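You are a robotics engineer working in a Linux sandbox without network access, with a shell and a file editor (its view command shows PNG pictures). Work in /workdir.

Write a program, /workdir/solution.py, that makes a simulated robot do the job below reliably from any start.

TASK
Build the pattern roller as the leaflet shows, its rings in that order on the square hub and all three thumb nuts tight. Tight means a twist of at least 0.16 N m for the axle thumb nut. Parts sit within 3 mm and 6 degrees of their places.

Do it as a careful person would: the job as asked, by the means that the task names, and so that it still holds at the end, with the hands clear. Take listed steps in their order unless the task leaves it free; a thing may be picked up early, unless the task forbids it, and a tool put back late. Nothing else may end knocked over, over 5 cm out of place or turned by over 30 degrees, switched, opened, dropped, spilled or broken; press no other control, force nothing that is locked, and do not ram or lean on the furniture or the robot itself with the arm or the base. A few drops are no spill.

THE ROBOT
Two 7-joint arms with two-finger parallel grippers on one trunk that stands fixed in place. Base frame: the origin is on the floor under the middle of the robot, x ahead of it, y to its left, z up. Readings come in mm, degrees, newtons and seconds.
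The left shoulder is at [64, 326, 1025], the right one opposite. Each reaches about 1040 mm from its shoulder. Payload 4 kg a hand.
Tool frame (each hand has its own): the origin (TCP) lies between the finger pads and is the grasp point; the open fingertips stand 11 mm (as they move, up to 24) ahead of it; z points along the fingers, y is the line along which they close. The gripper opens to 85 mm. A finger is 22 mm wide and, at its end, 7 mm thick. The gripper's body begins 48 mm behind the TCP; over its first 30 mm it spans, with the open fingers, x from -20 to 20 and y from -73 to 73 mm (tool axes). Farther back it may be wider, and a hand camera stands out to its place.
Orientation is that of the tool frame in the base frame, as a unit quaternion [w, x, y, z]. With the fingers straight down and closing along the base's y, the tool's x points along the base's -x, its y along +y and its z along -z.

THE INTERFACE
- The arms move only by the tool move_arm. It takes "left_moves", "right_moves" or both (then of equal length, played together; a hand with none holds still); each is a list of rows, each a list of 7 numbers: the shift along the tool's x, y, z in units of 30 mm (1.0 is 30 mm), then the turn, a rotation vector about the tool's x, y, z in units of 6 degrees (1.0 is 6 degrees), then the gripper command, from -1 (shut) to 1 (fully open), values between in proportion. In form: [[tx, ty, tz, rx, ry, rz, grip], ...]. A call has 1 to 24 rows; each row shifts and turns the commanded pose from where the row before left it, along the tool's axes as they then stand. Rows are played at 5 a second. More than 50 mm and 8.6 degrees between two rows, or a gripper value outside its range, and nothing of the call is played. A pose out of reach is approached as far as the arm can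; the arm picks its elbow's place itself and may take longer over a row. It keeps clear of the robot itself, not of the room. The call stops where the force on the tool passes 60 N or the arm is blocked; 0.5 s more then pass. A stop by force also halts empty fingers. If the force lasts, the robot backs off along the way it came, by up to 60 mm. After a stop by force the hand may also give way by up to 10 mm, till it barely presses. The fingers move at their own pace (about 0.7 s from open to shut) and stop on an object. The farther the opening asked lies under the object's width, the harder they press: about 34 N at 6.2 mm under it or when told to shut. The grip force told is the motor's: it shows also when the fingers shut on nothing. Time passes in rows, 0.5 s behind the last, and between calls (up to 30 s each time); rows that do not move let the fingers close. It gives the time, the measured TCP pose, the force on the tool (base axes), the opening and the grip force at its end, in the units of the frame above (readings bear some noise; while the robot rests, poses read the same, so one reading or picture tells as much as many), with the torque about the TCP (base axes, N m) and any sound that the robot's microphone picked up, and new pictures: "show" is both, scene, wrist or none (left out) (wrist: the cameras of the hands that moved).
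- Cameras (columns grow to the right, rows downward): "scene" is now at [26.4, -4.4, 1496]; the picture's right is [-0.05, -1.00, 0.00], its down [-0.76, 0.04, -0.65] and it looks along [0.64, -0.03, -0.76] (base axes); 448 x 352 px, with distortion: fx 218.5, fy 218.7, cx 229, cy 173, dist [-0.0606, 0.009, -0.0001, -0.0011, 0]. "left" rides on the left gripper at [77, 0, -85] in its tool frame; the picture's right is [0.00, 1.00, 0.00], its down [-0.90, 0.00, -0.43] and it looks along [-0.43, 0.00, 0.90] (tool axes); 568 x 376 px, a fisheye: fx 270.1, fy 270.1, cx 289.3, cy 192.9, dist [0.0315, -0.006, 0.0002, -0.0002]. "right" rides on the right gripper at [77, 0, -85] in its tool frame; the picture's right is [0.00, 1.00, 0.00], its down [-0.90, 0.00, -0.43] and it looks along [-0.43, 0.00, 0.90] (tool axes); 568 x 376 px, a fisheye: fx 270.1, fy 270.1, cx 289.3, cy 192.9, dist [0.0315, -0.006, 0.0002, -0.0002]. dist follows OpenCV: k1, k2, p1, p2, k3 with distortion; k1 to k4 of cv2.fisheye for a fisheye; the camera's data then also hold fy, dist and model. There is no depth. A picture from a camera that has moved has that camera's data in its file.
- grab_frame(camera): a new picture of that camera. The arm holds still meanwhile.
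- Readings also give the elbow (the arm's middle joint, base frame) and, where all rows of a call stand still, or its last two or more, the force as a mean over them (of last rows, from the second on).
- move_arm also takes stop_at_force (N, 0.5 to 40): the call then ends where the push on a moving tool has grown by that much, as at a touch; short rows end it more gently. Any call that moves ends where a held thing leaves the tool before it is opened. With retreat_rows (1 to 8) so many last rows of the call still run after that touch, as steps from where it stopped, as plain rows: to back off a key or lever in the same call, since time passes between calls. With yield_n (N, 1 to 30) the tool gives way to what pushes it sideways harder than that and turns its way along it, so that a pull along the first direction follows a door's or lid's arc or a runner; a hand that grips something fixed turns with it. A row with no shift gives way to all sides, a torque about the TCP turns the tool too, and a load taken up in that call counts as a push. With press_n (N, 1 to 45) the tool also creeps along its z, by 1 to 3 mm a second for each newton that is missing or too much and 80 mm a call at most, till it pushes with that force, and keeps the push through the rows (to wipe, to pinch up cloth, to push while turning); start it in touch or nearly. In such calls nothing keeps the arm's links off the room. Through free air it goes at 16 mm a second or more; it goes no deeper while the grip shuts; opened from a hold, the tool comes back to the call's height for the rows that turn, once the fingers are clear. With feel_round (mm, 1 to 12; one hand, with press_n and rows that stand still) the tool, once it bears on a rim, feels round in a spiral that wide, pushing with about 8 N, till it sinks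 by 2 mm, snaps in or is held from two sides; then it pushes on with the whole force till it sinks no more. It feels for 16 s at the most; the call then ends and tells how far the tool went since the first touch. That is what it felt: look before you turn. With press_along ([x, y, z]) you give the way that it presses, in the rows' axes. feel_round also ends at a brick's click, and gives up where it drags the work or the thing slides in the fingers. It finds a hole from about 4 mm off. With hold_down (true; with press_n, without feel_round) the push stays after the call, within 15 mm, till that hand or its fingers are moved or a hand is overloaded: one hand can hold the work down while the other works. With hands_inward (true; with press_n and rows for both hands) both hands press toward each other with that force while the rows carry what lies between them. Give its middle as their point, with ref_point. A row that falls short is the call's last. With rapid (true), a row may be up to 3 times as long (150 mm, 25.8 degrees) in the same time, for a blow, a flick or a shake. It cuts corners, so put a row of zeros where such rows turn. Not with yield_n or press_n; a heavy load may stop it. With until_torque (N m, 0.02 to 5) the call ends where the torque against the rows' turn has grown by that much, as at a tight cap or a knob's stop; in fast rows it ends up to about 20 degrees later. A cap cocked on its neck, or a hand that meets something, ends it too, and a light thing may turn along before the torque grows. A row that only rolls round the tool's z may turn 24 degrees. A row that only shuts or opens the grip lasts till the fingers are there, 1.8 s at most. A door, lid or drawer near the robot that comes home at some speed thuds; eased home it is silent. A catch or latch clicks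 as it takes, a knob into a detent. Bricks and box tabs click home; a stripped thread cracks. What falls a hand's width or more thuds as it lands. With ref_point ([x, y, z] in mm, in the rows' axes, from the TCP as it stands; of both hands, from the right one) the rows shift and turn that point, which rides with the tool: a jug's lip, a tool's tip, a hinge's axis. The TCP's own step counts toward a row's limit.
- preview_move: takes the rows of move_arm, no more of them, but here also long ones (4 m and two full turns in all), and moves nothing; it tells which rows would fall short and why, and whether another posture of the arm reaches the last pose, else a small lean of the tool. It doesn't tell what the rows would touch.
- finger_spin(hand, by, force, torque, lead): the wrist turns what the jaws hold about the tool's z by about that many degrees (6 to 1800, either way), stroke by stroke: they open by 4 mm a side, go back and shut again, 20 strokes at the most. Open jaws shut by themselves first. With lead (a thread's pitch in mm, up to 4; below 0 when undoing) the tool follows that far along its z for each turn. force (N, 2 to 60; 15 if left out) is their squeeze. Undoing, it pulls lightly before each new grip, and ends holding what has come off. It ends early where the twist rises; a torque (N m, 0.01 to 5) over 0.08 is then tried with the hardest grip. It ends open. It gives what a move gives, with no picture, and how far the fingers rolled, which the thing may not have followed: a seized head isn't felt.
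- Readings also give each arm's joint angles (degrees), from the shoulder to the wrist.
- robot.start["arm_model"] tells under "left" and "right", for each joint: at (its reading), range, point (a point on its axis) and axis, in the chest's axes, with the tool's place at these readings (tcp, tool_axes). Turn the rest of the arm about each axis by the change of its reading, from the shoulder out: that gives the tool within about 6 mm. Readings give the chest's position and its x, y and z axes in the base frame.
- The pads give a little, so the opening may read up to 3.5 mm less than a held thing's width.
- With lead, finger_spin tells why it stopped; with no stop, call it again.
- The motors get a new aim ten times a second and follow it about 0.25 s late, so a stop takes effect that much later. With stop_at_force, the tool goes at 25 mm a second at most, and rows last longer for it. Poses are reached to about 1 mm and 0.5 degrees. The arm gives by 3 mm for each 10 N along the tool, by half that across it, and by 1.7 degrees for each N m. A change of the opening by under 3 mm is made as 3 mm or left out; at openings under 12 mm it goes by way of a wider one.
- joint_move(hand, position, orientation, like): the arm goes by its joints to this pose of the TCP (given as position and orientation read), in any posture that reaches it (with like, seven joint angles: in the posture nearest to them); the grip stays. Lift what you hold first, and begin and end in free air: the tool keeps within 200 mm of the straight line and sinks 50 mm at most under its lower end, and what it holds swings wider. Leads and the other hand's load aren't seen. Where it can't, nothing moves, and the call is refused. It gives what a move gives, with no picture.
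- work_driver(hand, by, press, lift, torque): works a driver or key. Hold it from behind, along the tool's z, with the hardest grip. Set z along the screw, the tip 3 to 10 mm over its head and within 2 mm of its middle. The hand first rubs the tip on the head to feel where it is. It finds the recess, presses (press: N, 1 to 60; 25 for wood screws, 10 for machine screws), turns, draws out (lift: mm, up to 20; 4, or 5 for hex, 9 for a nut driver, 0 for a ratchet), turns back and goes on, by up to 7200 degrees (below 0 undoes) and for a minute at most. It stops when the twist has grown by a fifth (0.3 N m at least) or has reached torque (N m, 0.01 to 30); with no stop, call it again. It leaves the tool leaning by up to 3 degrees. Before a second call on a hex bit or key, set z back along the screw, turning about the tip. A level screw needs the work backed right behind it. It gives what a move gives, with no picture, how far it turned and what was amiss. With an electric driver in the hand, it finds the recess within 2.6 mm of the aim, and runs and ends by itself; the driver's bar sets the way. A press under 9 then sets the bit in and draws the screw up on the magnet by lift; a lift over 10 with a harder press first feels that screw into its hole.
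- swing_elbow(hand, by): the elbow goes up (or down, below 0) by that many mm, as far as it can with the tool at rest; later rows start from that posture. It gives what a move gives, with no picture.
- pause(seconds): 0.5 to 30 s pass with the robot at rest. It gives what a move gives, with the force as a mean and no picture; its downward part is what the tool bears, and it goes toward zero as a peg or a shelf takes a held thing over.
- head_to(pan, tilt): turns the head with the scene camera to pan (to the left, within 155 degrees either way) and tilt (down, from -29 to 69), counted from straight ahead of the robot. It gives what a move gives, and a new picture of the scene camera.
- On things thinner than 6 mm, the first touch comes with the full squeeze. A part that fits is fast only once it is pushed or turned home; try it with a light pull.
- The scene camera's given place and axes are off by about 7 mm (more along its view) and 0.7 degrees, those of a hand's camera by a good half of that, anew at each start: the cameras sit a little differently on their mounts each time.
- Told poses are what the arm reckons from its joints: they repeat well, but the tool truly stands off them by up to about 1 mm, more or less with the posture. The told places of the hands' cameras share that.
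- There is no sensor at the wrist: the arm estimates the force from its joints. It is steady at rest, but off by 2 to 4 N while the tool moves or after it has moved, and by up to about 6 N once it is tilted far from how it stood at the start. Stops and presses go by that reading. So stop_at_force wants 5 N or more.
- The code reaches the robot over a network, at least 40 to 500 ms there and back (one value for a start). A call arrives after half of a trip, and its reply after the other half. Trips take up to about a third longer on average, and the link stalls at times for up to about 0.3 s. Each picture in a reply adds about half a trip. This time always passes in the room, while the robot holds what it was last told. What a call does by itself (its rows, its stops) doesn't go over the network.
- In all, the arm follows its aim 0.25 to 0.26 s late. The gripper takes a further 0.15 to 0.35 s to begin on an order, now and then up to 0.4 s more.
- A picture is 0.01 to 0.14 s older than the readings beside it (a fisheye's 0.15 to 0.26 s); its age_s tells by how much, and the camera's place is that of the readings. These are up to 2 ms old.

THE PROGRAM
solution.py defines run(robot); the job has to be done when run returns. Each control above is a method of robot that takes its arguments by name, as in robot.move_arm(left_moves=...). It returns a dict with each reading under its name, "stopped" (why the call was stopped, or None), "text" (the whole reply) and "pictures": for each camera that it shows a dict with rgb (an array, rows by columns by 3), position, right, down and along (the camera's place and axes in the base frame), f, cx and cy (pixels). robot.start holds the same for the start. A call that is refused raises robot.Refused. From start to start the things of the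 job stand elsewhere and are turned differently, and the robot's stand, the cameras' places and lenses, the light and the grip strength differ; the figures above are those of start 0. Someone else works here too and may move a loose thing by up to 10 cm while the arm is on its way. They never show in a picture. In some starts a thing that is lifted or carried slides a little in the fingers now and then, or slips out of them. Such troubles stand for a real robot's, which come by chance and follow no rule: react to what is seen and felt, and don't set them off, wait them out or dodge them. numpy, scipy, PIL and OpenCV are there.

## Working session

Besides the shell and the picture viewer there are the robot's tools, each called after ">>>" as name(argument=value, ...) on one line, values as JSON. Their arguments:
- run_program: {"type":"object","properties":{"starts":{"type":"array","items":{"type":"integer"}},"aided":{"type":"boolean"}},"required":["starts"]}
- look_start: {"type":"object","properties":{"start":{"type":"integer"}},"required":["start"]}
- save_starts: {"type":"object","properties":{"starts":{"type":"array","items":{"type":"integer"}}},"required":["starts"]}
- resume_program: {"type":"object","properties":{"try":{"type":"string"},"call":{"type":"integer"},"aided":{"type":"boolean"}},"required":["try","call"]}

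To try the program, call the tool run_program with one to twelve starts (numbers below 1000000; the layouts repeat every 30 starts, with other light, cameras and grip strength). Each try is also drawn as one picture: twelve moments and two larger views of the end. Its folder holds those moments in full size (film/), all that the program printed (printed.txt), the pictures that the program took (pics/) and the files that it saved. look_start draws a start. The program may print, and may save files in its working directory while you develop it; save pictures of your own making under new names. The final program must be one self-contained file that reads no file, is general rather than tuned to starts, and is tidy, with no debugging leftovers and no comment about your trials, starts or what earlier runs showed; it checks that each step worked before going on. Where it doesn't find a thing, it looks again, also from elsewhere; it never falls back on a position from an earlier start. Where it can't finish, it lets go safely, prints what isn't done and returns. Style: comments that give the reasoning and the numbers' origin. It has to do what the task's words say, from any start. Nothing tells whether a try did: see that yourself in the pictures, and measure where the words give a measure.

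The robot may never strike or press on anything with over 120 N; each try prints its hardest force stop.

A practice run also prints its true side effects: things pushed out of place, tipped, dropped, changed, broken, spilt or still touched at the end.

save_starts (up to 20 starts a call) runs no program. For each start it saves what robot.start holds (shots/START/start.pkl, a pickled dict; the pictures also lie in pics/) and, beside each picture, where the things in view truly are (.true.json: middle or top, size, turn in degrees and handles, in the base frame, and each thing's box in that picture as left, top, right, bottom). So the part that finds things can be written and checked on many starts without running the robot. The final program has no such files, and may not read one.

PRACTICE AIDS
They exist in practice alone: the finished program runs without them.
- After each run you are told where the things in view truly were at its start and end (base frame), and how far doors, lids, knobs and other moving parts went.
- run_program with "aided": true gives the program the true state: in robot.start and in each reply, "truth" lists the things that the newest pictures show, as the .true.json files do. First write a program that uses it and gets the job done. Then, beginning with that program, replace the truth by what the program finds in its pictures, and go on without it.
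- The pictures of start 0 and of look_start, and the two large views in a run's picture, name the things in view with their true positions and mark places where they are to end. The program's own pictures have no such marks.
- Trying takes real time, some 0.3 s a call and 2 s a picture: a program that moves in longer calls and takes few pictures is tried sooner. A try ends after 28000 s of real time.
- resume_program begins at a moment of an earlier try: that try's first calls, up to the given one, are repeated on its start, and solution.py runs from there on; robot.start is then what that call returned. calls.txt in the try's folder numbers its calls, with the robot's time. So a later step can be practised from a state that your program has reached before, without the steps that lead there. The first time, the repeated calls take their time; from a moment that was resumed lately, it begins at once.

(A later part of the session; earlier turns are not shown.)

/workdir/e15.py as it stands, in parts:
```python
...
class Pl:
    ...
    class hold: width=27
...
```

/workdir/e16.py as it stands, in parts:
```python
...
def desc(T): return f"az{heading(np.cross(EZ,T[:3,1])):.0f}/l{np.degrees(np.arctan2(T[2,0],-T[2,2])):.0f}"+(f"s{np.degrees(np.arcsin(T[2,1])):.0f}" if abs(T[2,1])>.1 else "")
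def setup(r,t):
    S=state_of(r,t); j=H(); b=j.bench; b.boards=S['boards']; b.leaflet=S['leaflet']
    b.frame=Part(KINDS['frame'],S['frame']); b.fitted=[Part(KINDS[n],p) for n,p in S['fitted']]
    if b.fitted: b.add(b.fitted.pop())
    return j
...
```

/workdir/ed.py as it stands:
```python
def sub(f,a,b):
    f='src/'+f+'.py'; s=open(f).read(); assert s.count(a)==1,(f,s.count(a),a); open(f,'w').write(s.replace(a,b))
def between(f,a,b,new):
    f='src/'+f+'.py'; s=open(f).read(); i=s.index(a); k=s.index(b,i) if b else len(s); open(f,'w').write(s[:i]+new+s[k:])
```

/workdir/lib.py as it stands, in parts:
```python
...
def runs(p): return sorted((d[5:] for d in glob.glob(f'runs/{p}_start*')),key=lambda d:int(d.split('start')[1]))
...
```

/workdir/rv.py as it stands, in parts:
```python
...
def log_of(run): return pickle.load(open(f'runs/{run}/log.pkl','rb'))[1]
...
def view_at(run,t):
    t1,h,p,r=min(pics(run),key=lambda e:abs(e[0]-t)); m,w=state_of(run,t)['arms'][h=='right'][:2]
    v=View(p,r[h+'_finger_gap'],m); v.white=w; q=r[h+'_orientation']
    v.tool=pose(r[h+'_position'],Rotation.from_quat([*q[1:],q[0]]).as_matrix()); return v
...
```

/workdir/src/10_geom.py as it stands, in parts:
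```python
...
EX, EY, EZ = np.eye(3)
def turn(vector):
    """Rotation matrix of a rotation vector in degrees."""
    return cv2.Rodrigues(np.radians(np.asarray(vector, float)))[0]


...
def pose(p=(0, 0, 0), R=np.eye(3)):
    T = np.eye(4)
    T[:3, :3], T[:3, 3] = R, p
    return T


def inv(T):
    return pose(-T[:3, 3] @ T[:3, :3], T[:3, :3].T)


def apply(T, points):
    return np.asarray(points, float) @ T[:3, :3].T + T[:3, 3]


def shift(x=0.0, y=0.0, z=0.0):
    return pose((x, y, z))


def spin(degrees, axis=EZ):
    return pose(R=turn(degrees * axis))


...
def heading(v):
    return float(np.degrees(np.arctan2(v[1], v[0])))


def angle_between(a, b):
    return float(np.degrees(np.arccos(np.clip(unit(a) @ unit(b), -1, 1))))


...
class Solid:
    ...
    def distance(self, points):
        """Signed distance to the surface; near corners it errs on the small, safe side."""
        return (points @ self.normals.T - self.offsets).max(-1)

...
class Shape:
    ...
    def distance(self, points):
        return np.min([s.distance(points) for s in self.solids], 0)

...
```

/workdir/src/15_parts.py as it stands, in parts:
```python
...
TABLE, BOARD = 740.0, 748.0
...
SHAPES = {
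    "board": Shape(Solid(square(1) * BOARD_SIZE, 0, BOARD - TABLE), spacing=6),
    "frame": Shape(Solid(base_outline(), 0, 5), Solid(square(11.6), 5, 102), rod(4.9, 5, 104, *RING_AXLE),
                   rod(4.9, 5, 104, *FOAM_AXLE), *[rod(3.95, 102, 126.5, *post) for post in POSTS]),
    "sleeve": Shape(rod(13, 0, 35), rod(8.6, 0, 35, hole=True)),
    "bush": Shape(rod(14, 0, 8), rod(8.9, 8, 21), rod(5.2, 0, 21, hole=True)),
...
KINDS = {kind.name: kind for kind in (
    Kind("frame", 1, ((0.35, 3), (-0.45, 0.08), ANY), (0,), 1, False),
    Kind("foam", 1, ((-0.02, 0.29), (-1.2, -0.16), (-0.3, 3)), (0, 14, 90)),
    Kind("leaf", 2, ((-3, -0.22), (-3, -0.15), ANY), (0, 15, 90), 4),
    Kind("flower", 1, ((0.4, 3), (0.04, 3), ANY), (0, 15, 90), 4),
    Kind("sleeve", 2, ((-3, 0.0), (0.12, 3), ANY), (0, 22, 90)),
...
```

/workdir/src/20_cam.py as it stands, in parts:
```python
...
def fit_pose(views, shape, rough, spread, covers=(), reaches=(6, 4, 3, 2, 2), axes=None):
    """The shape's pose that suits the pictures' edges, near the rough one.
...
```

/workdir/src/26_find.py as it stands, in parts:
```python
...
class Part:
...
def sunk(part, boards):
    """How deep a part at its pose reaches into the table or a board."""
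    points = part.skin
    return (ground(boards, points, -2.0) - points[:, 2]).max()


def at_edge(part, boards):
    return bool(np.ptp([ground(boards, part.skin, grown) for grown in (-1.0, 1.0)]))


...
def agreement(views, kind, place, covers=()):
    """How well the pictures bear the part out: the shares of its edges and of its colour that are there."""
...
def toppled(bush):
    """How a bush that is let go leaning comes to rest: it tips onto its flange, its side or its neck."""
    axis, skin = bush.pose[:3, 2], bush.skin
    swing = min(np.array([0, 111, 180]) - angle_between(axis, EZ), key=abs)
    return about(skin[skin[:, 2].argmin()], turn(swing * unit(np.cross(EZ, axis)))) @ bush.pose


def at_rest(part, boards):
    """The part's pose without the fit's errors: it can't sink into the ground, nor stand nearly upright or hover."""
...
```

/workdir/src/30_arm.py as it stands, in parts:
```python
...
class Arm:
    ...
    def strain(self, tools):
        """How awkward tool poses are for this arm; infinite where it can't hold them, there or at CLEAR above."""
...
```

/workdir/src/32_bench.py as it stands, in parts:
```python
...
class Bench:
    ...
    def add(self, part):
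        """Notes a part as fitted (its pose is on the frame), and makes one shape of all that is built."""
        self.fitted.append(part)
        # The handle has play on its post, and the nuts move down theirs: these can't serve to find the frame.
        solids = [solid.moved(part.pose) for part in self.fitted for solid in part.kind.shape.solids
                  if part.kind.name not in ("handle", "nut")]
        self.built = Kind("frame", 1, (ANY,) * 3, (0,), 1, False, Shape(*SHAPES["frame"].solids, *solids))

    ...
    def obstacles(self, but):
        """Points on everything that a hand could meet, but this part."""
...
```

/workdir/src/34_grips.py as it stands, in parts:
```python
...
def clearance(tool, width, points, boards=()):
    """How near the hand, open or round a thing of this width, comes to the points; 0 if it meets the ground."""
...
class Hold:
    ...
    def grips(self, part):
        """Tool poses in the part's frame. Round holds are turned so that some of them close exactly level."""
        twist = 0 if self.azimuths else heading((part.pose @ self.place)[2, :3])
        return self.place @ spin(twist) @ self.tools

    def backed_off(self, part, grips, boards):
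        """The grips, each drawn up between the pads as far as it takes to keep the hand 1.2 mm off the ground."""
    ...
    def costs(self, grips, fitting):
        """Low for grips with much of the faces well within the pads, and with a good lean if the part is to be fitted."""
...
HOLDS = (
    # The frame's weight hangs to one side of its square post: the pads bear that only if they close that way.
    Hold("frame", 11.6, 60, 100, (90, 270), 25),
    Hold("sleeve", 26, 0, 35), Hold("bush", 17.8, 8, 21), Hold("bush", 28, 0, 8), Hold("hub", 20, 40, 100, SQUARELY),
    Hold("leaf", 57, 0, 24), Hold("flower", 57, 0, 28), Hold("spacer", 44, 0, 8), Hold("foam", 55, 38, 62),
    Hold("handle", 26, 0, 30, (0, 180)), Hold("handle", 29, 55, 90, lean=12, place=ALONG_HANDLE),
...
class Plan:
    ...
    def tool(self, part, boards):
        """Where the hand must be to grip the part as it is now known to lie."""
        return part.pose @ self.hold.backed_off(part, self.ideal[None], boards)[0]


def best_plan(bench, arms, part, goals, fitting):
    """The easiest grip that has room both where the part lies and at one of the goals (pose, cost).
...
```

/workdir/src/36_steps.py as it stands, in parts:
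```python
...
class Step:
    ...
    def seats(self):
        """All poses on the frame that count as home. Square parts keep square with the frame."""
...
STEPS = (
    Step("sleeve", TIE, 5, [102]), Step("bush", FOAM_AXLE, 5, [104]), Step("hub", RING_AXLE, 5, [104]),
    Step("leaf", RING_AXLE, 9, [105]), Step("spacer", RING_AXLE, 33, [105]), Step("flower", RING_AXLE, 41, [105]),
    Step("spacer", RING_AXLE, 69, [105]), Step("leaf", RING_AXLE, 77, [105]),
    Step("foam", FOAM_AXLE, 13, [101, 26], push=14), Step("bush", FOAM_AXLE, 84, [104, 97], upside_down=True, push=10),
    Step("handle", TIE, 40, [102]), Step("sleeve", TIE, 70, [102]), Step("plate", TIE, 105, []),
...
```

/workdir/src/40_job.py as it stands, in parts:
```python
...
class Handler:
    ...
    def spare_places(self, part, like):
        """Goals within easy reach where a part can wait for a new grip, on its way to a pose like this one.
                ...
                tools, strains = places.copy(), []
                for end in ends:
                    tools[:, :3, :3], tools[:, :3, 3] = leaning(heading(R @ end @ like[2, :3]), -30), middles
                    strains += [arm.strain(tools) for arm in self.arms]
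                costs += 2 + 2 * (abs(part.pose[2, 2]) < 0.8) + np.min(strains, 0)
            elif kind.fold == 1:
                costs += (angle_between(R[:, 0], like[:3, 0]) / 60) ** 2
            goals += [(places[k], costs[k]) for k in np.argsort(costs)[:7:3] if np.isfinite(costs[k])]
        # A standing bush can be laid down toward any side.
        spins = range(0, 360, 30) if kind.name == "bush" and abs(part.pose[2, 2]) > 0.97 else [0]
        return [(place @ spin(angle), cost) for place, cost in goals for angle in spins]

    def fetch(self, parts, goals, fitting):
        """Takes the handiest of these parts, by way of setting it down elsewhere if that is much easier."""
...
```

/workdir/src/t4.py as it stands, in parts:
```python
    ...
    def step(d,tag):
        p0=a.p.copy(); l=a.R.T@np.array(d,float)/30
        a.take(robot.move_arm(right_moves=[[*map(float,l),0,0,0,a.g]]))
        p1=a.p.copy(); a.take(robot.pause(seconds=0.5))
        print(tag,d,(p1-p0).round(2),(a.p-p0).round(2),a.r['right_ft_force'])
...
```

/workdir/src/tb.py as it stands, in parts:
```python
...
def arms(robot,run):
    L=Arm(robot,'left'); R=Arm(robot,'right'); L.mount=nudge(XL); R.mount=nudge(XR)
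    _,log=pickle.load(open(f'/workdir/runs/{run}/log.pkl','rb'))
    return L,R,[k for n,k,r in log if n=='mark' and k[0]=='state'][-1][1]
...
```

View /workdir/v/s.png

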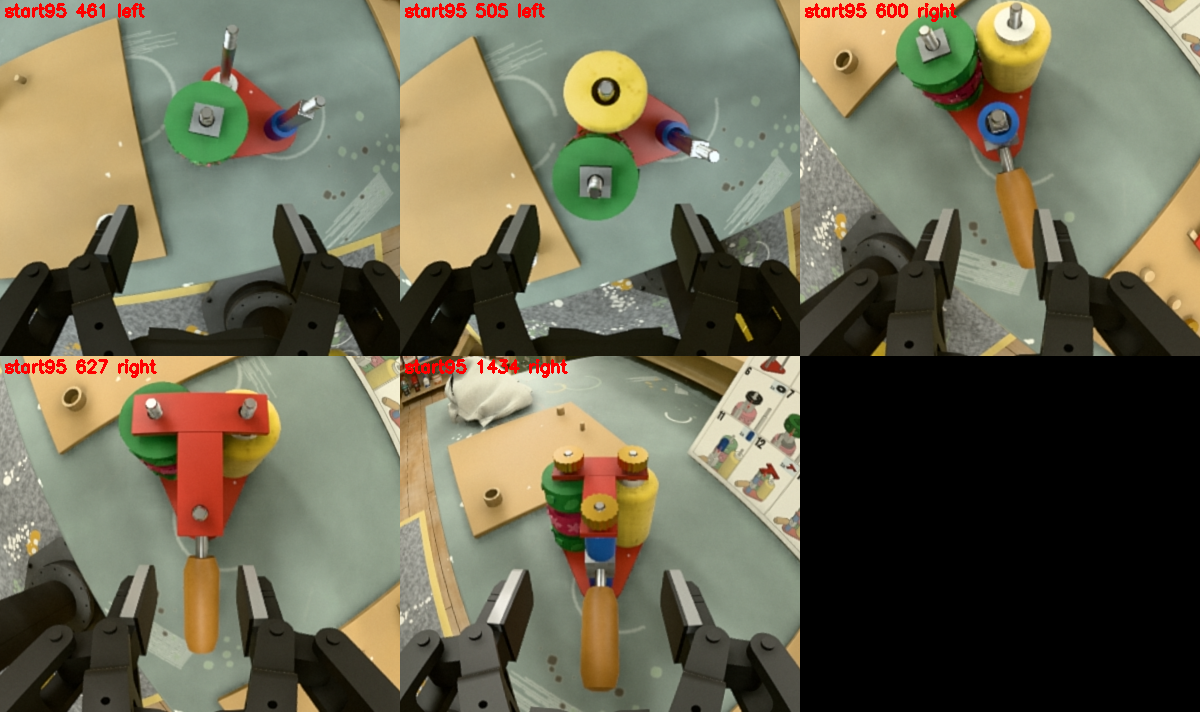

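```bash
cd /workdir && sed -n '/STEP fit the foam/,/STEP fit the bush/p' runs/028_start95/notes.txt | cut -c1-150; ls runs/028_start95; python3 rv.py 028_start95 476 506 q; cat > e17.py <<'E'
from rv import *
import functools, rv
rv.log_of=functools.lru_cache(1)(rv.log_of)
for r in sum([runs(a) for a in sys.argv[1:]],[]):
  S=[k for n,k,_ in rv.log_of(r) if n=='mark' and k[0]=='state']; out=[]
  for k in S[8:13]:
    t=k[2]; st=k[3]; v=view_at(r,t); leaf=[p for n,p in st['fitted'] if n=='leaf'][-1]
    P=st['frame']@leaf; cov=[(KINDS[n].shape,st['frame']@p) for n,p in st['fitted'] if n in('plate','nut','foam','bush','sleeve')]+[(SHAPES['frame'],st['frame'])]
    hub=[p for n,p in st['fitted'] if n=='hub'][0]; H=st['frame']@hub
    cov2=cov+[(KINDS['leaf'].shape,P)]
    sc=[agreement([v],KINDS['hub'],H@spin(a),cov2)[0] for a in range(-15,16)]
    out.append(f"{st['fitted'][-1][0]} {np.argmax(sc)-15}({max(sc)*10:.0f})")
  print(r,*out)
E
python3 e17.py 026 027 028
```

```text
461 STEP fit the foam on the foam axle at 13 mm
461  plan foam left cost 1.5 at [756. 353. 790.] tilt 0 pick az4/l12 put az-22/l12
468   look foam s0.90 moved 2.6 0.0
470   look foam s0.78 moved 2.5 0.1
475   grip True gap 47.7 1.6N F[-0.6  1.7  4.3] 
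477   hand s0.59 [-0.7  0.5 -0.8] [-0.2  0.6 -0. ]
484   hand s0.69 [ 0.3  0.4 -0.1] [-0.2  0.1 -0. ]
484   frame s0.70 n1 [-1.   0.4  0.3] 60.2
498   lower h9.6/13 off[0. 0.] F[-0.3 -0.3  1. ] 
498   hand s0.59 [-0.   0.1  6.7] [ 0.3 -0.4  0. ]
505   frame s0.72 n1 [ 0.3 -0.2  0.4] 60.7
505   confirm 0.96 0.93 dz -1.5 yaw 0.0
505 STEP fit the bush on the foam axle at 84 mm
calls.txt
film
film.png
log.pkl
notes.txt
pics
printed.txt
solution.py
026_start31 leaf 0(9) foam -1(10) bush 0(10) handle 0(5) sleeve 0(7)
026_start32 leaf 0(8) foam 0(9) bush 1(9) handle 2(4) sleeve 0(5)
026_start33 leaf 1(9) foam 1(9) bush 1(6) handle 2(5) sleeve 1(6)
026_start34 leaf 0(10) foam 0(9) bush 6(3) handle 1(5) sleeve 2(5)
026_start35
026_start36 leaf 1(8) foam 0(9) bush 0(9) handle -14(1) sleeve 1(4)
026_start38 leaf 1(9) foam 0(10) bush 0(9) handle 0(5) sleeve 1(5)
026_start44 leaf 0(10) foam 0(9) bush 1(8) handle 1(4) sleeve -1(4)
026_start54 leaf 0(9) foam 0(5) bush -1(9) handle -3(5) sleeve -2(4)
026_start55 leaf 0(10) foam 0(9) bush 0(8) handle 0(5) sleeve -1(5)
026_start56 leaf -1(10) foam 0(9) bush -1(8) handle -1(3) sleeve -1(5)
026_start57 leaf 1(7) foam 0(9) bush 0(9) handle 1(4) sleeve 2(5)
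027_start39 leaf -3(7) foam 0(9) bush 0(8) handle 0(5) sleeve -2(5)
027_start41 leaf 0(10) foam -1(9) bush 0(10) handle 2(5) sleeve -1(6)
027_start45 leaf 0(9) foam 0(10) bush 0(10) handle 0(5) sleeve 1(6)
027_start47 leaf 0(9) foam 0(9) bush 0(9) handle 6(4) sleeve 1(5)
027_start48 leaf 0(9) foam 0(8) bush -1(6) handle 1(5) sleeve -1(4)
027_start49 leaf 1(9) foam 0(10) bush 0(9) handle 1(4) sleeve -1(4)
027_start51 leaf -1(8) foam 0(9) bush 2(9) handle 0(5) sleeve 0(5)
027_start52 leaf 1(10) foam 0(9) bush -1(9) handle -15(0) sleeve 2(5)
027_start53 leaf 0(9) foam -1(9) bush 0(9) handle -4(3) sleeve 0(6)
027_start58 leaf 0(8) foam 0(9) bush 0(10) handle 0(4) sleeve 1(5)
027_start59 leaf 0(10) foam -1(10) bush 0(9) handle 3(5) sleeve 1(5)
027_start65 leaf 1(10) foam 0(9) bush 1(8) handle 1(5) sleeve 1(5)
028_start66 leaf 0(9) foam 0(9) bush -1(6) handle 1(5) sleeve 1(5)
028_start69 leaf 0(10) foam 0(10) bush -1(8) handle 2(4) sleeve -2(5)
028_start71 leaf 1(9) foam 0(9) bush 1(9) handle 1(5) sleeve 0(5)
028_start77 leaf 0(9) foam -1(9) bush 0(10) handle 0(5) sleeve 1(5)
028_start79 leaf -1(9) foam 0(9) bush 1(7) handle 5(4) sleeve -1(5)
028_start84 leaf 0(9) foam 0(9) bush 1(8) handle 2(5) sleeve 0(5)
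028_start85 leaf -2(10) foam -1(9) bush -1(9) handle 1(5) sleeve -1(6)
028_start87 leaf -1(9) foam -1(9) bush -1(8) handle -2(5) sleeve -2(5)
028_start88 leaf 0(8) foam 0(9) bush -1(8) handle -1(4) sleeve 0(5)
028_start91 leaf 0(8) foam 0(10) bush 1(8) handle 0(4) sleeve 1(5)
028_start94 leaf 1(9) foam 1(9) bush 1(9) handle 1(5) sleeve 4(5)
028_start95 leaf 4(8) foam 4(9) bush 4(8) handle 4(5) sleeve 5(6)
```

```bash
cd /workdir && sed -n '/STEP fit the leaf on the ring axle at 9/,/STEP fit the foam/p' runs/028_start95/notes.txt | grep -E "STEP|plan|hand|lower|frame" | cut -c1-120; cat > e18.py <<'E'
from rv import *
import functools, rv
rv.log_of=functools.lru_cache(1)(rv.log_of)
for r in sum([runs(a) for a in sys.argv[1:]],[]):
  S=[k for n,k,_ in rv.log_of(r) if n=='mark' and k[0]=='state']; out=[]
  for k in S[3:9]:
    t=k[2]; st=k[3]; v=view_at(r,t)
    cov=[(KINDS[n].shape,st['frame']@p) for n,p in st['fitted'] if n!='hub']+[(SHAPES['frame'],st['frame'])]
    hub=[p for n,p in st['fitted'] if n=='hub'][0]; H=st['frame']@hub
    sc=[agreement([v],KINDS['hub'],H@spin(a),cov)[0] for a in range(-15,16)]
    f=fit_pose([v],SHAPES['hub'],H,(.5,.5,.5,0,0,5),cov,axes=H)
    out.append(f"{st['fitted'][-1][0]} {np.argmax(sc)-15}({max(sc)*10:.0f})/{heading((f@inv(H))[:3,0]):.0f}")
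  print(r,*out)
E
python3 e18.py 028
```

```text
276 STEP fit the leaf on the ring axle at 9 mm
276  plan leaf left cost 0.2 at [669. 345. 760.] tilt 0 pick az-4/l45 put az-45/l45
300   hand s0.61 [-0.4  0.4 -2.2] [-0.   0.7 -0.6]
300   frame s0.71 n1 [-0.2 -0.2  0.1] 60.5
309   lower h8.8/9 off[0. 0.] F[-1.9 -0.5  4.3] 
315   frame s0.81 n1 [-0.3 -0.4  0.3] 60.8
315 STEP fit the spacer on the ring axle at 33 mm
315  plan spacer left cost 3.0 at [670. 125. 750.] tilt 15 pick az-87/l20 put az-34/l35
344   hand s0.84 [ 0.8  0.9 -1.6] [ 0.2 -0.6 -0. ]
344   frame s0.78 n1 [0.6 0.  0.7] 60.9
352   lower h32.5/33 off[0. 0.] F[-2.3  0.   4.6] 
357   frame s0.83 n1 [ 0.3  0.6 -0.3] 60.8
357 STEP fit the flower on the ring axle at 41 mm
357  plan flower left cost 0.0 at [686. 241. 762.] tilt 0 pick az-25/l35 put az-14/l35
361   look flower s0.91 moved 0.2 0.1
364   look flower s0.90 moved 0.4 0.4
374   hand s0.66 [-0.1  0.3 -1.3] [-0.   0.2 -0.5]
374   frame s0.78 n1 [-0.5 -0.6  0.3] 61.0
379   lower h101.3/41 off[0. 0.] F[-0.8  0.   1.2] stopped in row 1
379   hand s0.69 [ 0.4  0.3 -0.5] [-0. -0. -0.]
383   lower h100.2/41 off[0.9 0. ] F[-0.7  0.7 -0.8] stopped in row 3
388   lower h40.0/41 off[0.5 0.8] F[-1.5  0.5  4.8] 
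394   frame s0.80 n1 [ 0.1  0.  -0.4] 60.7
394 STEP fit the spacer on the ring axle at 69 mm
394  plan spacer left cost 3.1 at [815. 268. 749.] tilt 14 pick az-14/l22 put az-34/l35
412   hand s0.86 [-0.2  0.8 -1.4] [ 0.2 -0.3  0.6]
412   frame s0.77 n1 [-0.   0.6  0.6] 61.0
419   lower h68.5/69 off[0. 0.] F[-1.7 -1.6  3.5] 
424   frame s0.79 n1 [ 0.2  0.3 -0.4] 60.7
424 STEP fit the leaf on the ring axle at 77 mm
424  plan leaf left cost 0.3 at [533. 367. 760.] tilt 0 pick az34/l24 put az-14/l24
442   hand s0.63 [-0.2  0.7 -1.5] [-0.  -0.4  0. ]
442   frame s0.76 n1 [-0.3 -1.   0.3] 61.0
447   lower h100.9/77 off[0. 0.] F[-2.4 -0.4  0.2] stopped in row 1
447   hand s0.69 [ 0.3 -0.1 -0.5] [ 0.  -0.4 -0.7]
451   lower h103.7/77 off[0.9 0. ] F[-1.1  0.1 -0.2] stopped in row 4
456   lower h78.6/77 off[0.5 0.8] F[-1.4 -0.1  2.7] 
461   frame s0.84 n1 [ 0.4  0.3 -0.6] 60.8
461 STEP fit the foam on the foam axle at 13 mm
028_start66 hub -1(9)/-2 leaf 0(7)/-0 spacer 0(9)/-1 flower 1(9)/1 spacer 0(9)/0 leaf 0(9)/0
028_start69 hub 0(10)/-0 leaf 2(9)/2 spacer 0(9)/-0 flower -1(9)/-0 spacer 0(9)/0 leaf 0(10)/-0
028_start71 hub 0(7)/1 leaf 2(8)/1 spacer 0(8)/-0 flower 0(9)/0 spacer 0(9)/0 leaf 1(9)/1
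028_start77 hub 0(8)/-1 leaf 1(9)/0 spacer 0(8)/-1 flower 3(8)/-0 spacer -1(9)/-1 leaf 0(9)/-0
028_start79 hub 4(9)/2 leaf 1(9)/0 spacer 1(8)/0 flower 1(8)/-0 spacer 0(9)/1 leaf -1(9)/-0
028_start84 hub -1(8)/-1 leaf 2(8)/2 spacer 0(9)/-0 flower 0(8)/-0 spacer -2(8)/-0 leaf 0(9)/0
028_start85 hub 0(8)/1 leaf 0(9)/-0 spacer 0(9)/-0 flower -1(10)/-1 spacer -1(9)/-1 leaf -2(10)/-1
028_start87 hub 0(9)/-1 leaf 1(7)/0 spacer -1(9)/-1 flower 0(7)/1 spacer 0(8)/1 leaf -1(9)/-1
028_start88 hub 1(9)/-0 leaf 0(10)/0 spacer 0(8)/0 flower 0(9)/1 spacer 0(8)/-0 leaf 0(8)/0
028_start91 hub 0(9)/-1 leaf 0(8)/-0 spacer -7(7)/-10 flower 1(8)/1 spacer 0(8)/1 leaf 0(8)/0
028_start94 hub -1(8)/-0 leaf -1(9)/0 spacer 0(8)/0 flower 3(7)/1 spacer 1(9)/1 leaf 1(9)/1
028_start95 hub 2(8)/1 leaf 1(9)/1 spacer 1(9)/-0 flower 2(9)/1 spacer 0(8)/-1 leaf 4(8)/4
```

```bash
cd /workdir && cat > /tmp/p.py <<'E'
from ed import *
sub('src/40_job.py','''        # A standing bush can be laid down toward any side.
        spins = range(0, 360, 30) if kind.name == "bush" and abs(part.pose[2, 2]) > 0.97 else [0]
''','''        # A bush or a nut that stands on either end can be laid down toward any side.
        spins = range(0, 360, 30) if kind.name in ("bush", "nut") and abs(part.pose[2, 2]) > 0.9 else [0]
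''')
E
python3 - < /tmp/p.py; cat > e19.py <<'E'
# planning chain for fallen parts: e19.py step[,step] 
from e16 import *
import functools, rv
from multiprocessing import Pool
rv.log_of=functools.lru_cache(1)(rv.log_of)
class G(H):
    def take(s,part,plan):
        s.chain.append(f"{plan.arm.name[0]}{plan.cost:.0f}"); s.part=part; return True
    def set_down(s,arm,goal,measure=True):
        p=s.part; p.pose=goal
        if p.kind.name=='bush': p.pose=toppled(p)
        p.pose=at_rest(p,s.bench.boards); s.chain[-1]+=f">{angle_between(p.pose[:3,2],EZ):.0f}"
TILTS=dict(sleeve=(0,90),bush=(0,111,180),hub=(0,95),leaf=(0,90),flower=(90,),spacer=(0,),foam=(0,90),handle=(0,90),plate=(0,),nut=(0,47,90,180))
S=[k for n,k,_ in rv.log_of('028_start94') if n=='mark' and k[0]=='state']
def one(a):
    n,tilt,seed=a; rng=np.random.default_rng(seed); st=S[n][3]; step=STEPS[n]; k=step.kind
    j=G(); b=j.bench; b.boards=st['boards']; b.leaflet=st['leaflet']; b.frame=Part(KINDS['frame'],st['frame'])
    b.fitted=[Part(KINDS[m],p) for m,p in st['fitted']]
    if b.fitted: b.add(b.fitted.pop())
    b.loose=[Part(KINDS[m],p) for m,p in st['loose']]; b.loose.remove([p for p in b.loose if p.kind is k][0])
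    obst=b.obstacles(None); obst=obst[obst[:,2]>BOARD+1]
    while True:
        xy=np.r_[rng.uniform(520,800),rng.uniform(-300,300),730]; R=turn(rng.uniform(0,360)*EZ)@turn(tilt*EX)@turn((90*rng.integers(4) if k.fold in(1,4) and tilt else 0)*EZ*(k.name!='handle'))
        p=Part(k,pose(xy-R@k.shape.middle,R)); p.pose=shift(z=sunk(p,b.boards))@p.pose
        d=k.shape.distance(apply(inv(p.pose),obst)).min()
        if d>1 and not at_edge(p,b.boards): break
    b.loose.append(p); j.chain=[]; t0=time.time()
    try: j.fetch([p],[(b.frame.pose@s,0.) for s in step.seats()],True); r='ok'
    except Trouble as t: r='FAIL '+str(t)[:12]
    return f"{k.name}{n} t{tilt} {xy[:2].round()} yaw{heading(R[:,2] if tilt%180 else R[:,0]):.0f} d{d:.0f} {' '.join(j.chain)} {r} {time.time()-t0:.0f}s"
if __name__=='__main__':
    A=[(n,t,s) for n in eval(sys.argv[1]) for t in TILTS[STEPS[n].kind.name] for s in range(100*n+t,100*n+t+int(sys.argv[2]))]
    with Pool(2) as p: O=p.map(one,A,1)
    import collections
    for key in dict.fromkeys(' '.join(o.split()[:2]) for o in O):
        L=[o for o in O if o.startswith(key+' ')]; print(key,sum(' ok ' in o for o in L),'/',len(L),'regrips',[o.count('>') for o in L])
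        for o in L:
            if 'FAIL' in o or 'v' in sys.argv: print('    ',o)
E
time python3 e19.py "[15]" 12 v
```

```text
nut15 t0 12 / 12 regrips [0, 0, 0, 0, 0, 0, 0, 0, 0, 0, 0, 0]
     nut15 t0 [ 688. -145.] yaw-117 d62 r0 ok 0s
     nut15 t0 [565. 289.] yaw135 d68 l0 ok 0s
     nut15 t0 [537.  67.] yaw-16 d50 r0 ok 0s
     nut15 t0 [778.  86.] yaw81 d70 l0 ok 0s
     nut15 t0 [601. 182.] yaw-20 d22 l0 ok 0s
     nut15 t0 [786.  27.] yaw-88 d68 l0 ok 0s
     nut15 t0 [543. 258.] yaw-150 d37 l0 ok 0s
     nut15 t0 [755. -72.] yaw-121 d94 r0 ok 0s
     nut15 t0 [574.  84.] yaw18 d15 l0 ok 0s
     nut15 t0 [574.  96.] yaw-109 d19 l0 ok 0s
     nut15 t0 [662. 180.] yaw-102 d74 l0 ok 0s
     nut15 t0 [ 573. -246.] yaw-155 d58 r0 ok 0s
nut15 t47 11 / 12 regrips [1, 1, 1, 1, 1, 1, 1, 10, 1, 1, 1, 1]
     nut15 t47 [ 534. -129.] yaw34 d39 r1>0 r0 ok 2s
     nut15 t47 [693. 245.] yaw0 d39 l0>0 l0 ok 1s
     nut15 t47 [ 535. -165.] yaw-98 d56 r1>0 r0 ok 2s
     nut15 t47 [ 756. -283.] yaw57 d9 r1>0 r0 ok 1s
     nut15 t47 [ 725. -300.] yaw-114 d8 r1>0 r0 ok 1s
     nut15 t47 [750. 186.] yaw-47 d63 l2>0 l0 ok 2s
     nut15 t47 [ 558. -124.] yaw46 d26 r2>0 r0 ok 2s
     nut15 t47 [789.  49.] yaw-29 d53 l5>90 l4>90 l4>90 l4>90 l4>90 l4>90 l4>90 l4>90 l4>90 l4>90 FAIL no grip suit 16s
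     nut15 t47 [697.  -1.] yaw-78 d4 r2>0 r0 ok 2s
     nut15 t47 [673. 209.] yaw-119 d66 l1>0 l0 ok 2s
     nut15 t47 [722. -68.] yaw109 d60 r2>0 r0 ok 3s
     nut15 t47 [ 599. -242.] yaw-118 d26 r0>0 r0 ok 2s
nut15 t90 5 / 12 regrips [1, 1, 10, 10, 2, 10, 10, 10, 2, 1, 10, 0]
     nut15 t90 [ 692. -219.] yaw148 d13 r2>0 r0 ok 1s
     nut15 t90 [ 581. -241.] yaw-115 d37 r2>0 r0 ok 1s
     nut15 t90 [ 673. -226.] yaw47 d8 r8>90 r5>90 r4>90 r4>90 r4>90 r4>90 r4>90 r4>90 r4>90 r4>90 FAIL no grip suit 16s
     nut15 t90 [526.   6.] yaw-87 d46 l5>90 l5>90 l4>90 l4>90 l4>90 l4>90 l4>90 l4>90 l4>90 l4>90 FAIL no grip suit 17s
     nut15 t90 [760.  94.] yaw-163 d60 l8>90 l1>0 l0 ok 3s
     nut15 t90 [648. 192.] yaw19 d67 l5>90 l5>90 l4>90 l4>90 l4>90 l4>90 l4>90 l4>90 l4>90 l4>90 FAIL no grip suit 16s
     nut15 t90 [700. 132.] yaw19 d41 l8>90 l4>90 l4>90 l4>90 l4>90 l4>90 l4>90 l4>90 l4>90 l4>90 FAIL no grip suit 15s
     nut15 t90 [763.  91.] yaw62 d51 l7>90 l4>90 l4>90 l4>90 l4>90 l4>90 l4>90 l4>90 l4>90 l4>90 FAIL no grip suit 15s
     nut15 t90 [ 770. -102.] yaw72 d64 r6>90 r6>0 r0 ok 2s
     nut15 t90 [ 773. -116.] yaw-156 d57 r1>0 r0 ok 1s
     nut15 t90 [614. 300.] yaw10 d68 l5>90 l4>90 l4>90 l4>90 l4>90 l4>90 l4>90 l4>90 l4>90 l4>90 FAIL no grip suit 17s
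     nut15 t90 [549. -59.] yaw-106 d19  FAIL there is no  2s
nut15 t180 0 / 12 regrips [0, 0, 0, 0, 0, 0, 0, 0, 0, 0, 0, 0]
     nut15 t180 [ 532. -153.] yaw-33 d43  FAIL there is no  2s
     nut15 t180 [716.  22.] yaw119 d4  FAIL there is no  1s
     nut15 t180 [ 752. -163.] yaw111 d35  FAIL there is no  1s
     nut15 t180 [ 559. -145.] yaw-149 d32  FAIL there is no  2s
     nut15 t180 [ 593. -156.] yaw132 d43  FAIL there is no  2s
     nut15 t180 [644. -30.] yaw109 d12  FAIL there is no  1s
     nut15 t180 [593. -66.] yaw-27 d26  FAIL there is no  1s
     nut15 t180 [708.  19.] yaw-118 d2  FAIL there is no  3s
     nut15 t180 [ 625. -235.] yaw115 d8  FAIL there is no  2s
     nut15 t180 [744. 262.] yaw-153 d7  FAIL there is no  2s
     nut15 t180 [582. 247.] yaw-120 d32  FAIL there is no  2s
     nut15 t180 [564. -82.] yaw41 d26  FAIL there is no  2sTraceback (most recent call last):
  File "<stdin>", line 2, in <module>
  File "/workdir/ed.py", line 2, in sub
    f='src/'+f+'.py'; s=open(f).read(); assert s.count(a)==1,(f,s.count(a),a); open(f,'w').write(s.replace(a,b))
                        ~~~~^^^
FileNotFoundError: [Errno 2] No such file or directory: 'src/src/40_job.py.py'

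real	1m38.956s
user	3m12.654s
sys	0m0.963s
```

```bash
cd /workdir && sed -i "s#'src/40_job.py'#'40_job'#" /tmp/p.py && python3 - < /tmp/p.py; time python3 e19.py "[1,2,3,4,8,9,10,11,12,15]" 8
```

```text
bush1 t0 8 / 8 regrips [0, 0, 0, 0, 1, 0, 0, 0]
bush1 t111 8 / 8 regrips [2, 1, 2, 1, 2, 2, 1, 2]
bush1 t180 8 / 8 regrips [2, 3, 3, 2, 2, 2, 2, 3]
hub2 t0 8 / 8 regrips [0, 0, 0, 0, 0, 0, 0, 0]
hub2 t95 7 / 8 regrips [1, 1, 0, 0, 0, 0, 0, 0]
     hub2 t95 [708.  36.] yaw47 d3  FAIL there is no  1s
leaf3 t0 8 / 8 regrips [0, 0, 0, 0, 0, 0, 0, 0]
leaf3 t90 8 / 8 regrips [1, 0, 0, 0, 1, 0, 0, 0]
spacer4 t0 8 / 8 regrips [0, 0, 0, 0, 0, 0, 0, 0]
foam8 t0 8 / 8 regrips [0, 0, 0, 0, 0, 0, 0, 0]
foam8 t90 8 / 8 regrips [1, 1, 1, 1, 1, 1, 1, 1]
bush9 t0 8 / 8 regrips [1, 2, 2, 2, 1, 1, 2, 2]
bush9 t111 6 / 8 regrips [0, 1, 0, 0, 0, 0, 0, 1]
     bush9 t111 [645. 127.] yaw-4 d17  FAIL there is no  3s
     bush9 t111 [618. 116.] yaw23 d4  FAIL there is no  4s
bush9 t180 8 / 8 regrips [0, 0, 0, 0, 0, 0, 0, 0]
handle10 t0 8 / 8 regrips [0, 0, 0, 0, 0, 0, 0, 1]
handle10 t90 2 / 8 regrips [0, 0, 0, 0, 0, 0, 0, 0]
     handle10 t90 [663. 256.] yaw140 d29  FAIL there is no  4s
     handle10 t90 [582. -99.] yaw-17 d24  FAIL there is no  4s
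     handle10 t90 [729.  24.] yaw-174 d11  FAIL there is no  3s
     handle10 t90 [764. -95.] yaw-20 d38  FAIL there is no  4s
     handle10 t90 [701. -78.] yaw142 d50  FAIL there is no  3s
     handle10 t90 [800.  76.] yaw69 d12  FAIL there is no  3s
sleeve11 t0 8 / 8 regrips [0, 0, 0, 0, 0, 0, 0, 0]
sleeve11 t90 7 / 8 regrips [1, 0, 1, 0, 0, 0, 0, 1]
     sleeve11 t90 [564. -22.] yaw52 d19  FAIL there is no  6s
plate12 t0 5 / 8 regrips [0, 0, 0, 0, 0, 0, 0, 0]
     plate12 t0 [635.  15.] yaw-149 d7  FAIL there is no  1s
     plate12 t0 [586.  64.] yaw-161 d7  FAIL there is no  1s
     plate12 t0 [570. -32.] yaw-76 d22  FAIL there is no  1s
nut15 t0 8 / 8 regrips [0, 0, 0, 0, 0, 0, 0, 0]
nut15 t47 7 / 8 regrips [1, 1, 1, 1, 1, 1, 1, 10]
     nut15 t47 [789.  49.] yaw-29 d53 l5>90 l4>90 l4>90 l4>90 l4>90 l4>90 l4>90 l4>90 l4>90 l4>90 FAIL no grip suit 16s
nut15 t90 3 / 8 regrips [1, 1, 10, 10, 2, 10, 10, 10]
     nut15 t90 [ 673. -226.] yaw47 d8 r8>90 r5>90 r4>90 r4>90 r4>90 r4>90 r4>90 r4>90 r4>90 r4>90 FAIL no grip suit 16s
     nut15 t90 [526.   6.] yaw-87 d46 l5>90 l5>90 l4>90 l4>90 l4>90 l4>90 l4>90 l4>90 l4>90 l4>90 FAIL no grip suit 18s
     nut15 t90 [648. 192.] yaw19 d67 l5>90 l5>90 l4>90 l4>90 l4>90 l4>90 l4>90 l4>90 l4>90 l4>90 FAIL no grip suit 17s
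     nut15 t90 [700. 132.] yaw19 d41 l8>90 l4>90 l4>90 l4>90 l4>90 l4>90 l4>90 l4>90 l4>90 l4>90 FAIL no grip suit 17s
     nut15 t90 [763.  91.] yaw62 d51 l7>90 l4>90 l4>90 l4>90 l4>90 l4>90 l4>90 l4>90 l4>90 l4>90 FAIL no grip suit 18s
nut15 t180 0 / 8 regrips [0, 0, 0, 0, 0, 0, 0, 0]
     nut15 t180 [ 532. -153.] yaw-33 d43  FAIL there is no  4s
     nut15 t180 [716.  22.] yaw119 d4  FAIL there is no  3s
     nut15 t180 [ 752. -163.] yaw111 d35  FAIL there is no  3s
     nut15 t180 [ 559. -145.] yaw-149 d32  FAIL there is no  4s
     nut15 t180 [ 593. -156.] yaw132 d43  FAIL there is no  3s
     nut15 t180 [644. -30.] yaw109 d12  FAIL there is no  4s
     nut15 t180 [593. -66.] yaw-27 d26  FAIL there is no  3s
     nut15 t180 [708.  19.] yaw-118 d2  FAIL there is no  2s
real	6m39.091s
user	13m4.673s
sys	0m2.376s
```

```bash
cd /workdir && grep -n "spins =" src/40_job.py; cat > /tmp/d.py <<'E'
from e16 import *
j=setup('028_start94',800); b=j.bench; k=KINDS['nut']; hold=HOLDS[-1]
for tilt in (180,90):
  R=turn(-90*EZ)@turn(tilt*EX); p=Part(k,pose(np.array([685,-117,730.])-R@k.shape.middle,R)); p.pose=shift(z=sunk(p,b.boards))@p.pose; b.loose=[p]
  ideal=hold.grips(p); arm=j.arms[1]
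  ideal = ideal[np.isfinite(arm.strain(p.pose @ ideal)) & (np.abs((p.pose @ ideal)[:, 2, 1]) < 0.01)]
  g=hold.backed_off(p,ideal,b.boards); c=hold.costs(g,False); pts=b.obstacles(p)
  for T,T0,x in zip(p.pose@g,p.pose@ideal,c):
    if desc(T).startswith(('az0/','az-0/','az180/','az-180/')): print(tilt,desc(T),'lift %.1f'%(T-T0)[2,3],'cost %.1f'%x,'strain %.1f'%arm.strain(T),'room %.1f'%clearance(T,27.4,pts,b.boards))
E
python3 /tmp/d.py 2>&1 || (cp /tmp/d.py d.py && python3 d.py)
```

```text
277:        spins = range(0, 360, 30) if kind.name in ("bush", "nut") and abs(part.pose[2, 2]) > 0.9 else [0]
180 az0/l-0 lift 3.5 cost 0.1 strain 0.3 room 10.0
180 az0/l12 lift 4.8 cost 0.1 strain 0.0 room 10.0
180 az0/l24 lift 4.1 cost 0.0 strain 0.0 room 10.0
180 az0/l35 lift 4.4 cost 0.1 strain 0.0 room 3.1
180 az0/l45 lift 4.6 cost 0.3 strain 0.0 room -8.8
180 az0/l55 lift 6.2 cost 0.2 strain 0.0 room -13.2
180 az0/l64 lift 8.5 cost 1.0 strain 0.0 room -22.9
180 az0/l72 lift 24.9 cost inf strain 0.0 room -25.1
90 az0/l15 lift 0.1 cost 1.1 strain 0.0 room 10.0
90 az0/l30 lift 1.1 cost 0.8 strain 0.0 room 4.4
90 az0/l45 lift 2.1 cost 0.5 strain 0.0 room -12.7
90 az0/l60 lift 5.4 cost 0.3 strain 0.0 room -20.2
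90 az0/l-0 lift 0.0 cost 0.5 strain 0.3 room 10.0
```

```bash
cd /workdir && cat > d.py <<'E'
from e16 import *
j=setup('028_start94',800); b=j.bench; k=KINDS['nut']; hold=HOLDS[-1]
R=turn(-90*EZ)@turn(180*EX); p=Part(k,pose(np.array([685,-117,730.])-R@k.shape.middle,R)); p.pose=shift(z=sunk(p,b.boards))@p.pose; b.loose=[p]
goals=[(b.frame.pose@s,0.) for s in STEPS[-1].seats()]
sp=j.spare_places(p,goals[0][0]); print(len(sp))
for pl,c in sp[::36]: print(pl[:3,3],pl[:3,2],'%.1f'%c)
places=np.array([x for x,_ in sp]); extra=np.array([c for _,c in sp]); pts=b.obstacles(p)
for arm in j.arms[1:]:
  ideal=hold.grips(p); ideal = ideal[np.isfinite(arm.strain(p.pose @ ideal)) & (np.abs((p.pose @ ideal)[:, 2, 1]) < 0.75)]
  g=hold.backed_off(p,ideal,b.boards); tk,lv=p.pose@g,places[:,None]@g
  tot=hold.costs(g,False)+arm.strain(tk)+arm.strain(lv)+extra[:,None]+5*lv[...,2,1]**2
  for goal,kk in list(zip(*np.unravel_index(np.argsort(tot,axis=None),tot.shape)))[:12]:
    print('%.1f'%tot[goal,kk],desc(tk[kk]),desc(lv[goal,kk]),lv[goal,kk][:3,3],clearance(tk[kk],27.4,pts,b.boards),clearance(lv[goal,kk],27.4,pts,b.boards))
E
python3 d.py
```

```text
1728
[ 640. -135.  740.] [ 0. -0.  1.] 0.1
[ 640. -135.  740.] [ 0. -0.  1.] 0.1
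[ 640. -135.  740.] [0. 0. 1.] 0.1
[ 640. -135.  740.] [0. 0. 1.] 0.1
[ 640. -135.  740.] [0. 0. 1.] 0.1
[ 640. -135.  740.] [0. 0. 1.] 0.1
[ 640. -135.  740.] [0. 0. 1.] 0.1
[ 640. -135.  740.] [0. 0. 1.] 0.1
[ 640. -135.  740.] [-0.  0.  1.] 0.1
[ 640. -135.  740.] [-0.  0.  1.] 0.1
[ 640. -135.  740.] [-0.  0.  1.] 0.1
[ 640. -135.  740.] [-0.  0.  1.] 0.1
[ 640. -135.  740.] [-0.  0.  1.] 0.1
[ 640. -135.  740.] [-0.  0.  1.] 0.1
[ 640. -135.  740.] [-0. -0.  1.] 0.1
[ 640. -135.  740.] [-0. -0.  1.] 0.1
[ 640. -135.  740.] [-0. -0.  1.] 0.1
[ 640. -135.  740.] [-0. -0.  1.] 0.1
[ 640. -135.  740.] [-0. -0.  1.] 0.1
[ 640. -135.  740.] [-0. -0.  1.] 0.1
[ 640. -135.  740.] [ 0. -0.  1.] 0.1
[ 640. -135.  740.] [ 0. -0.  1.] 0.1
[ 640. -135.  740.] [ 0. -0.  1.] 0.1
[ 640. -135.  740.] [ 0. -0.  1.] 0.1
[ 527.  -150.   753.6] [-1.  0.  0.] 5.4
[676.8 -73.2 753.6] [-1.  -0.3  0. ] 4.3
[676.1 -71.5 753.6] [-0.9 -0.5  0. ] 4.3
[539.9  19.9 753.6] [-0.7 -0.7  0. ] 4.2
[ 583.5 -233.9  761.6] [-0.5 -0.9  0. ] 3.8
[ 581.8 -233.2  761.6] [-0.3 -1.   0. ] 3.5
[ 580.  -233.   761.6] [-0. -1.  0.] 3.2
[ 578.2 -233.2  761.6] [ 0.3 -1.   0. ] 2.9
[ 576.5 -233.9  761.6] [ 0.5 -0.9  0. ] 2.7
[ 560.1 -220.1  761.6] [ 0.7 -0.7  0. ] 2.4
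[ 558.9 -206.5  761.6] [ 0.9 -0.5  0. ] 2.2
[ 513.2 -208.2  753.6] [ 1.  -0.3  0. ] 2.2
[ 513.  -195.   753.6] [ 1. -0.  0.] 2.1
[ 513.2 -196.8  753.6] [1.  0.3 0. ] 2.1
[ 513.9 -183.5  753.6] [0.9 0.5 0. ] 2.1
[ 515.1 -184.9  753.6] [0.7 0.7 0. ] 2.2
[ 576.5 -246.1  761.6] [0.5 0.9 0. ] 2.4
[ 578.2 -216.8  761.6] [0.3 1.  0. ] 2.6
[ 580.  -202.   761.6] [0. 1. 0.] 2.7
[ 626.8 -156.8  753.6] [-0.3  1.   0. ] 2.9
[ 613.5 -156.1  753.6] [-0.5  0.9  0. ] 3.1
[ 614.9 -154.9  753.6] [-0.7  0.7  0. ] 3.5
[ 631.1 -138.5  753.6] [-0.9  0.5  0. ] 3.9
[526.8 -16.8 753.6] [-1.   0.3  0. ] 4.6
3.7 az30/l24 az-75/l-66 [ 630.3 -169.7  754.7] 10.0 0.0
3.7 az0/l24 az-75/l-66 [ 630.3 -169.7  754.7] 10.0 0.0
3.7 az30/l24 az-90/l-66 [ 580.  -215.4  762.7] 10.0 0.0
3.7 az30/l24 az105/l-66 [ 574.7 -220.3  762.7] 10.0 0.0
3.8 az0/l24 az-90/l-66 [ 580.  -215.4  762.7] 10.0 0.0
3.8 az0/l24 az105/l-66 [ 574.7 -220.3  762.7] 10.0 0.0
3.8 az30/l24 az90/l-66 [ 580.  -219.6  762.7] 10.0 0.0
3.8 az30/l35 az-75/l-55 [ 630.2 -169.3  759.5] 10.0 0.0
3.8 az30/l24 az-90/l-66 [ 580.  -230.4  762.7] 10.0 0.0
3.8 az120/l-30 az-30/l60 [ 547.5 -199.9  765.3] -16.61111013649247 0.0
3.8 az0/l24 az90/l-66 [ 580.  -219.6  762.7] 10.0 0.0
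3.8 az30/l24 az-60/l-66 [ 545.2 -182.6  754.7] 10.0 0.0
```

```bash
cd /workdir && cat > d.py <<'E'
from e16 import *
j=setup('028_start94',800); b=j.bench; k=KINDS['nut']; hold=HOLDS[-1]
R=turn(109*EZ)@turn(90*EX); p=Part(k,pose(np.array([648,192,730.])-R@k.shape.middle,R)); p.pose=shift(z=sunk(p,b.boards))@p.pose; b.loose=[p]
goals=[(b.frame.pose@s,0.) for s in STEPS[-1].seats()]
for _ in range(3):
    sp=j.spare_places(p,goals[0][0]); s=best_plan(b,j.arms,p,sp,False); d=best_plan(b,j.arms,p,goals,True)
    print(p.middle,p.pose[:3,2],'direct %.1f'%d.cost,'spare %.1f'%s.cost,s.arm.name,desc(s.tool(p,b.boards)),desc(s.goal@s.ideal)); p.pose=s.goal
sp=[x for x in sp if x[0][2,2]>.9]
places=np.array([x for x,_ in sp]); extra=np.array([c for _,c in sp]); pts=b.obstacles(p); print({tuple(x) for x in places[:,:3,3].round()})
for arm in j.arms[:1]:
  ideal=hold.grips(p); ideal = ideal[np.isfinite(arm.strain(p.pose @ ideal)) & (np.abs((p.pose @ ideal)[:, 2, 1]) < 0.75)]
  g=hold.backed_off(p,ideal,b.boards); tk,lv=p.pose@g,places[:,None]@g
  tot=hold.costs(g,False)+arm.strain(tk)+arm.strain(lv)+extra[:,None]+5*lv[...,2,1]**2+5*tk[...,2,1]**2
  for kk in np.argsort(tot.min(0))[:12]:
    goal=tot[:,kk].argmin()
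    print('%.1f'%tot[goal,kk],desc(tk[kk]),desc(lv[goal,kk]),lv[goal,kk][:3,3],clearance(tk[kk],27.4,pts,b.boards),clearance(lv[goal,kk],27.4,pts,b.boards))
E
python3 d.py
```

```text
[648.  192.  761.4] [0.9 0.3 0. ] direct 3.7 spare 5.2 left az19/l60 az30/l60
[580.  270.  761.6] [0.9 0.5 0. ] direct 2.1 spare 4.7 left az30/l-26 az-0/l-26
[550.  285.  761.6] [ 1. -0.  0.] direct 1.9 spare 4.5 left az-0/l-26 az-0/l-26
{(np.float64(640.0), np.float64(225.0), np.float64(748.0)), (np.float64(640.0), np.float64(195.0), np.float64(748.0)), (np.float64(655.0), np.float64(180.0), np.float64(748.0))}
0.3 az-0/l-26 az13/l64 [626.6 191.9 767. ] 10.0 0.0
0.4 az-0/l-18 az13/l72 [626.8 192.  764.3] 10.0 0.0
0.7 az-0/l-18s15 az13/l72 [621.  190.6 764.3] 10.0 0.0
0.7 az-0/l-18s-15 az13/l72 [621.  190.6 764.3] 10.0 0.0
0.8 az-0/l-35 az13/l55 [627.  192.  770.1] 10.0 0.0
0.9 az-0/l-26s15 az13/l64 [620.8 190.6 767. ] 10.0 0.0
0.9 az-0/l-26s-15 az13/l64 [620.8 190.6 767. ] 10.0 0.0
2.1 az-0/l-35s15 az13/l55 [621.1 190.7 770.1] 10.0 0.0
2.3 az-0/l-35s-15 az13/l55 [621.1 190.7 770.1] 10.0 0.0
inf az-0/l15s-15 az-17/l105 [621.6 200.7 751.1] 10.0 0.0
inf az-0/l30s-15 az-17/l120 [621.2 200.8 746.2] 10.0 0.0
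inf az-0/l15s-45 az13/l105 [606.9 187.4 751.1] 4.703345233466685 0.0
```

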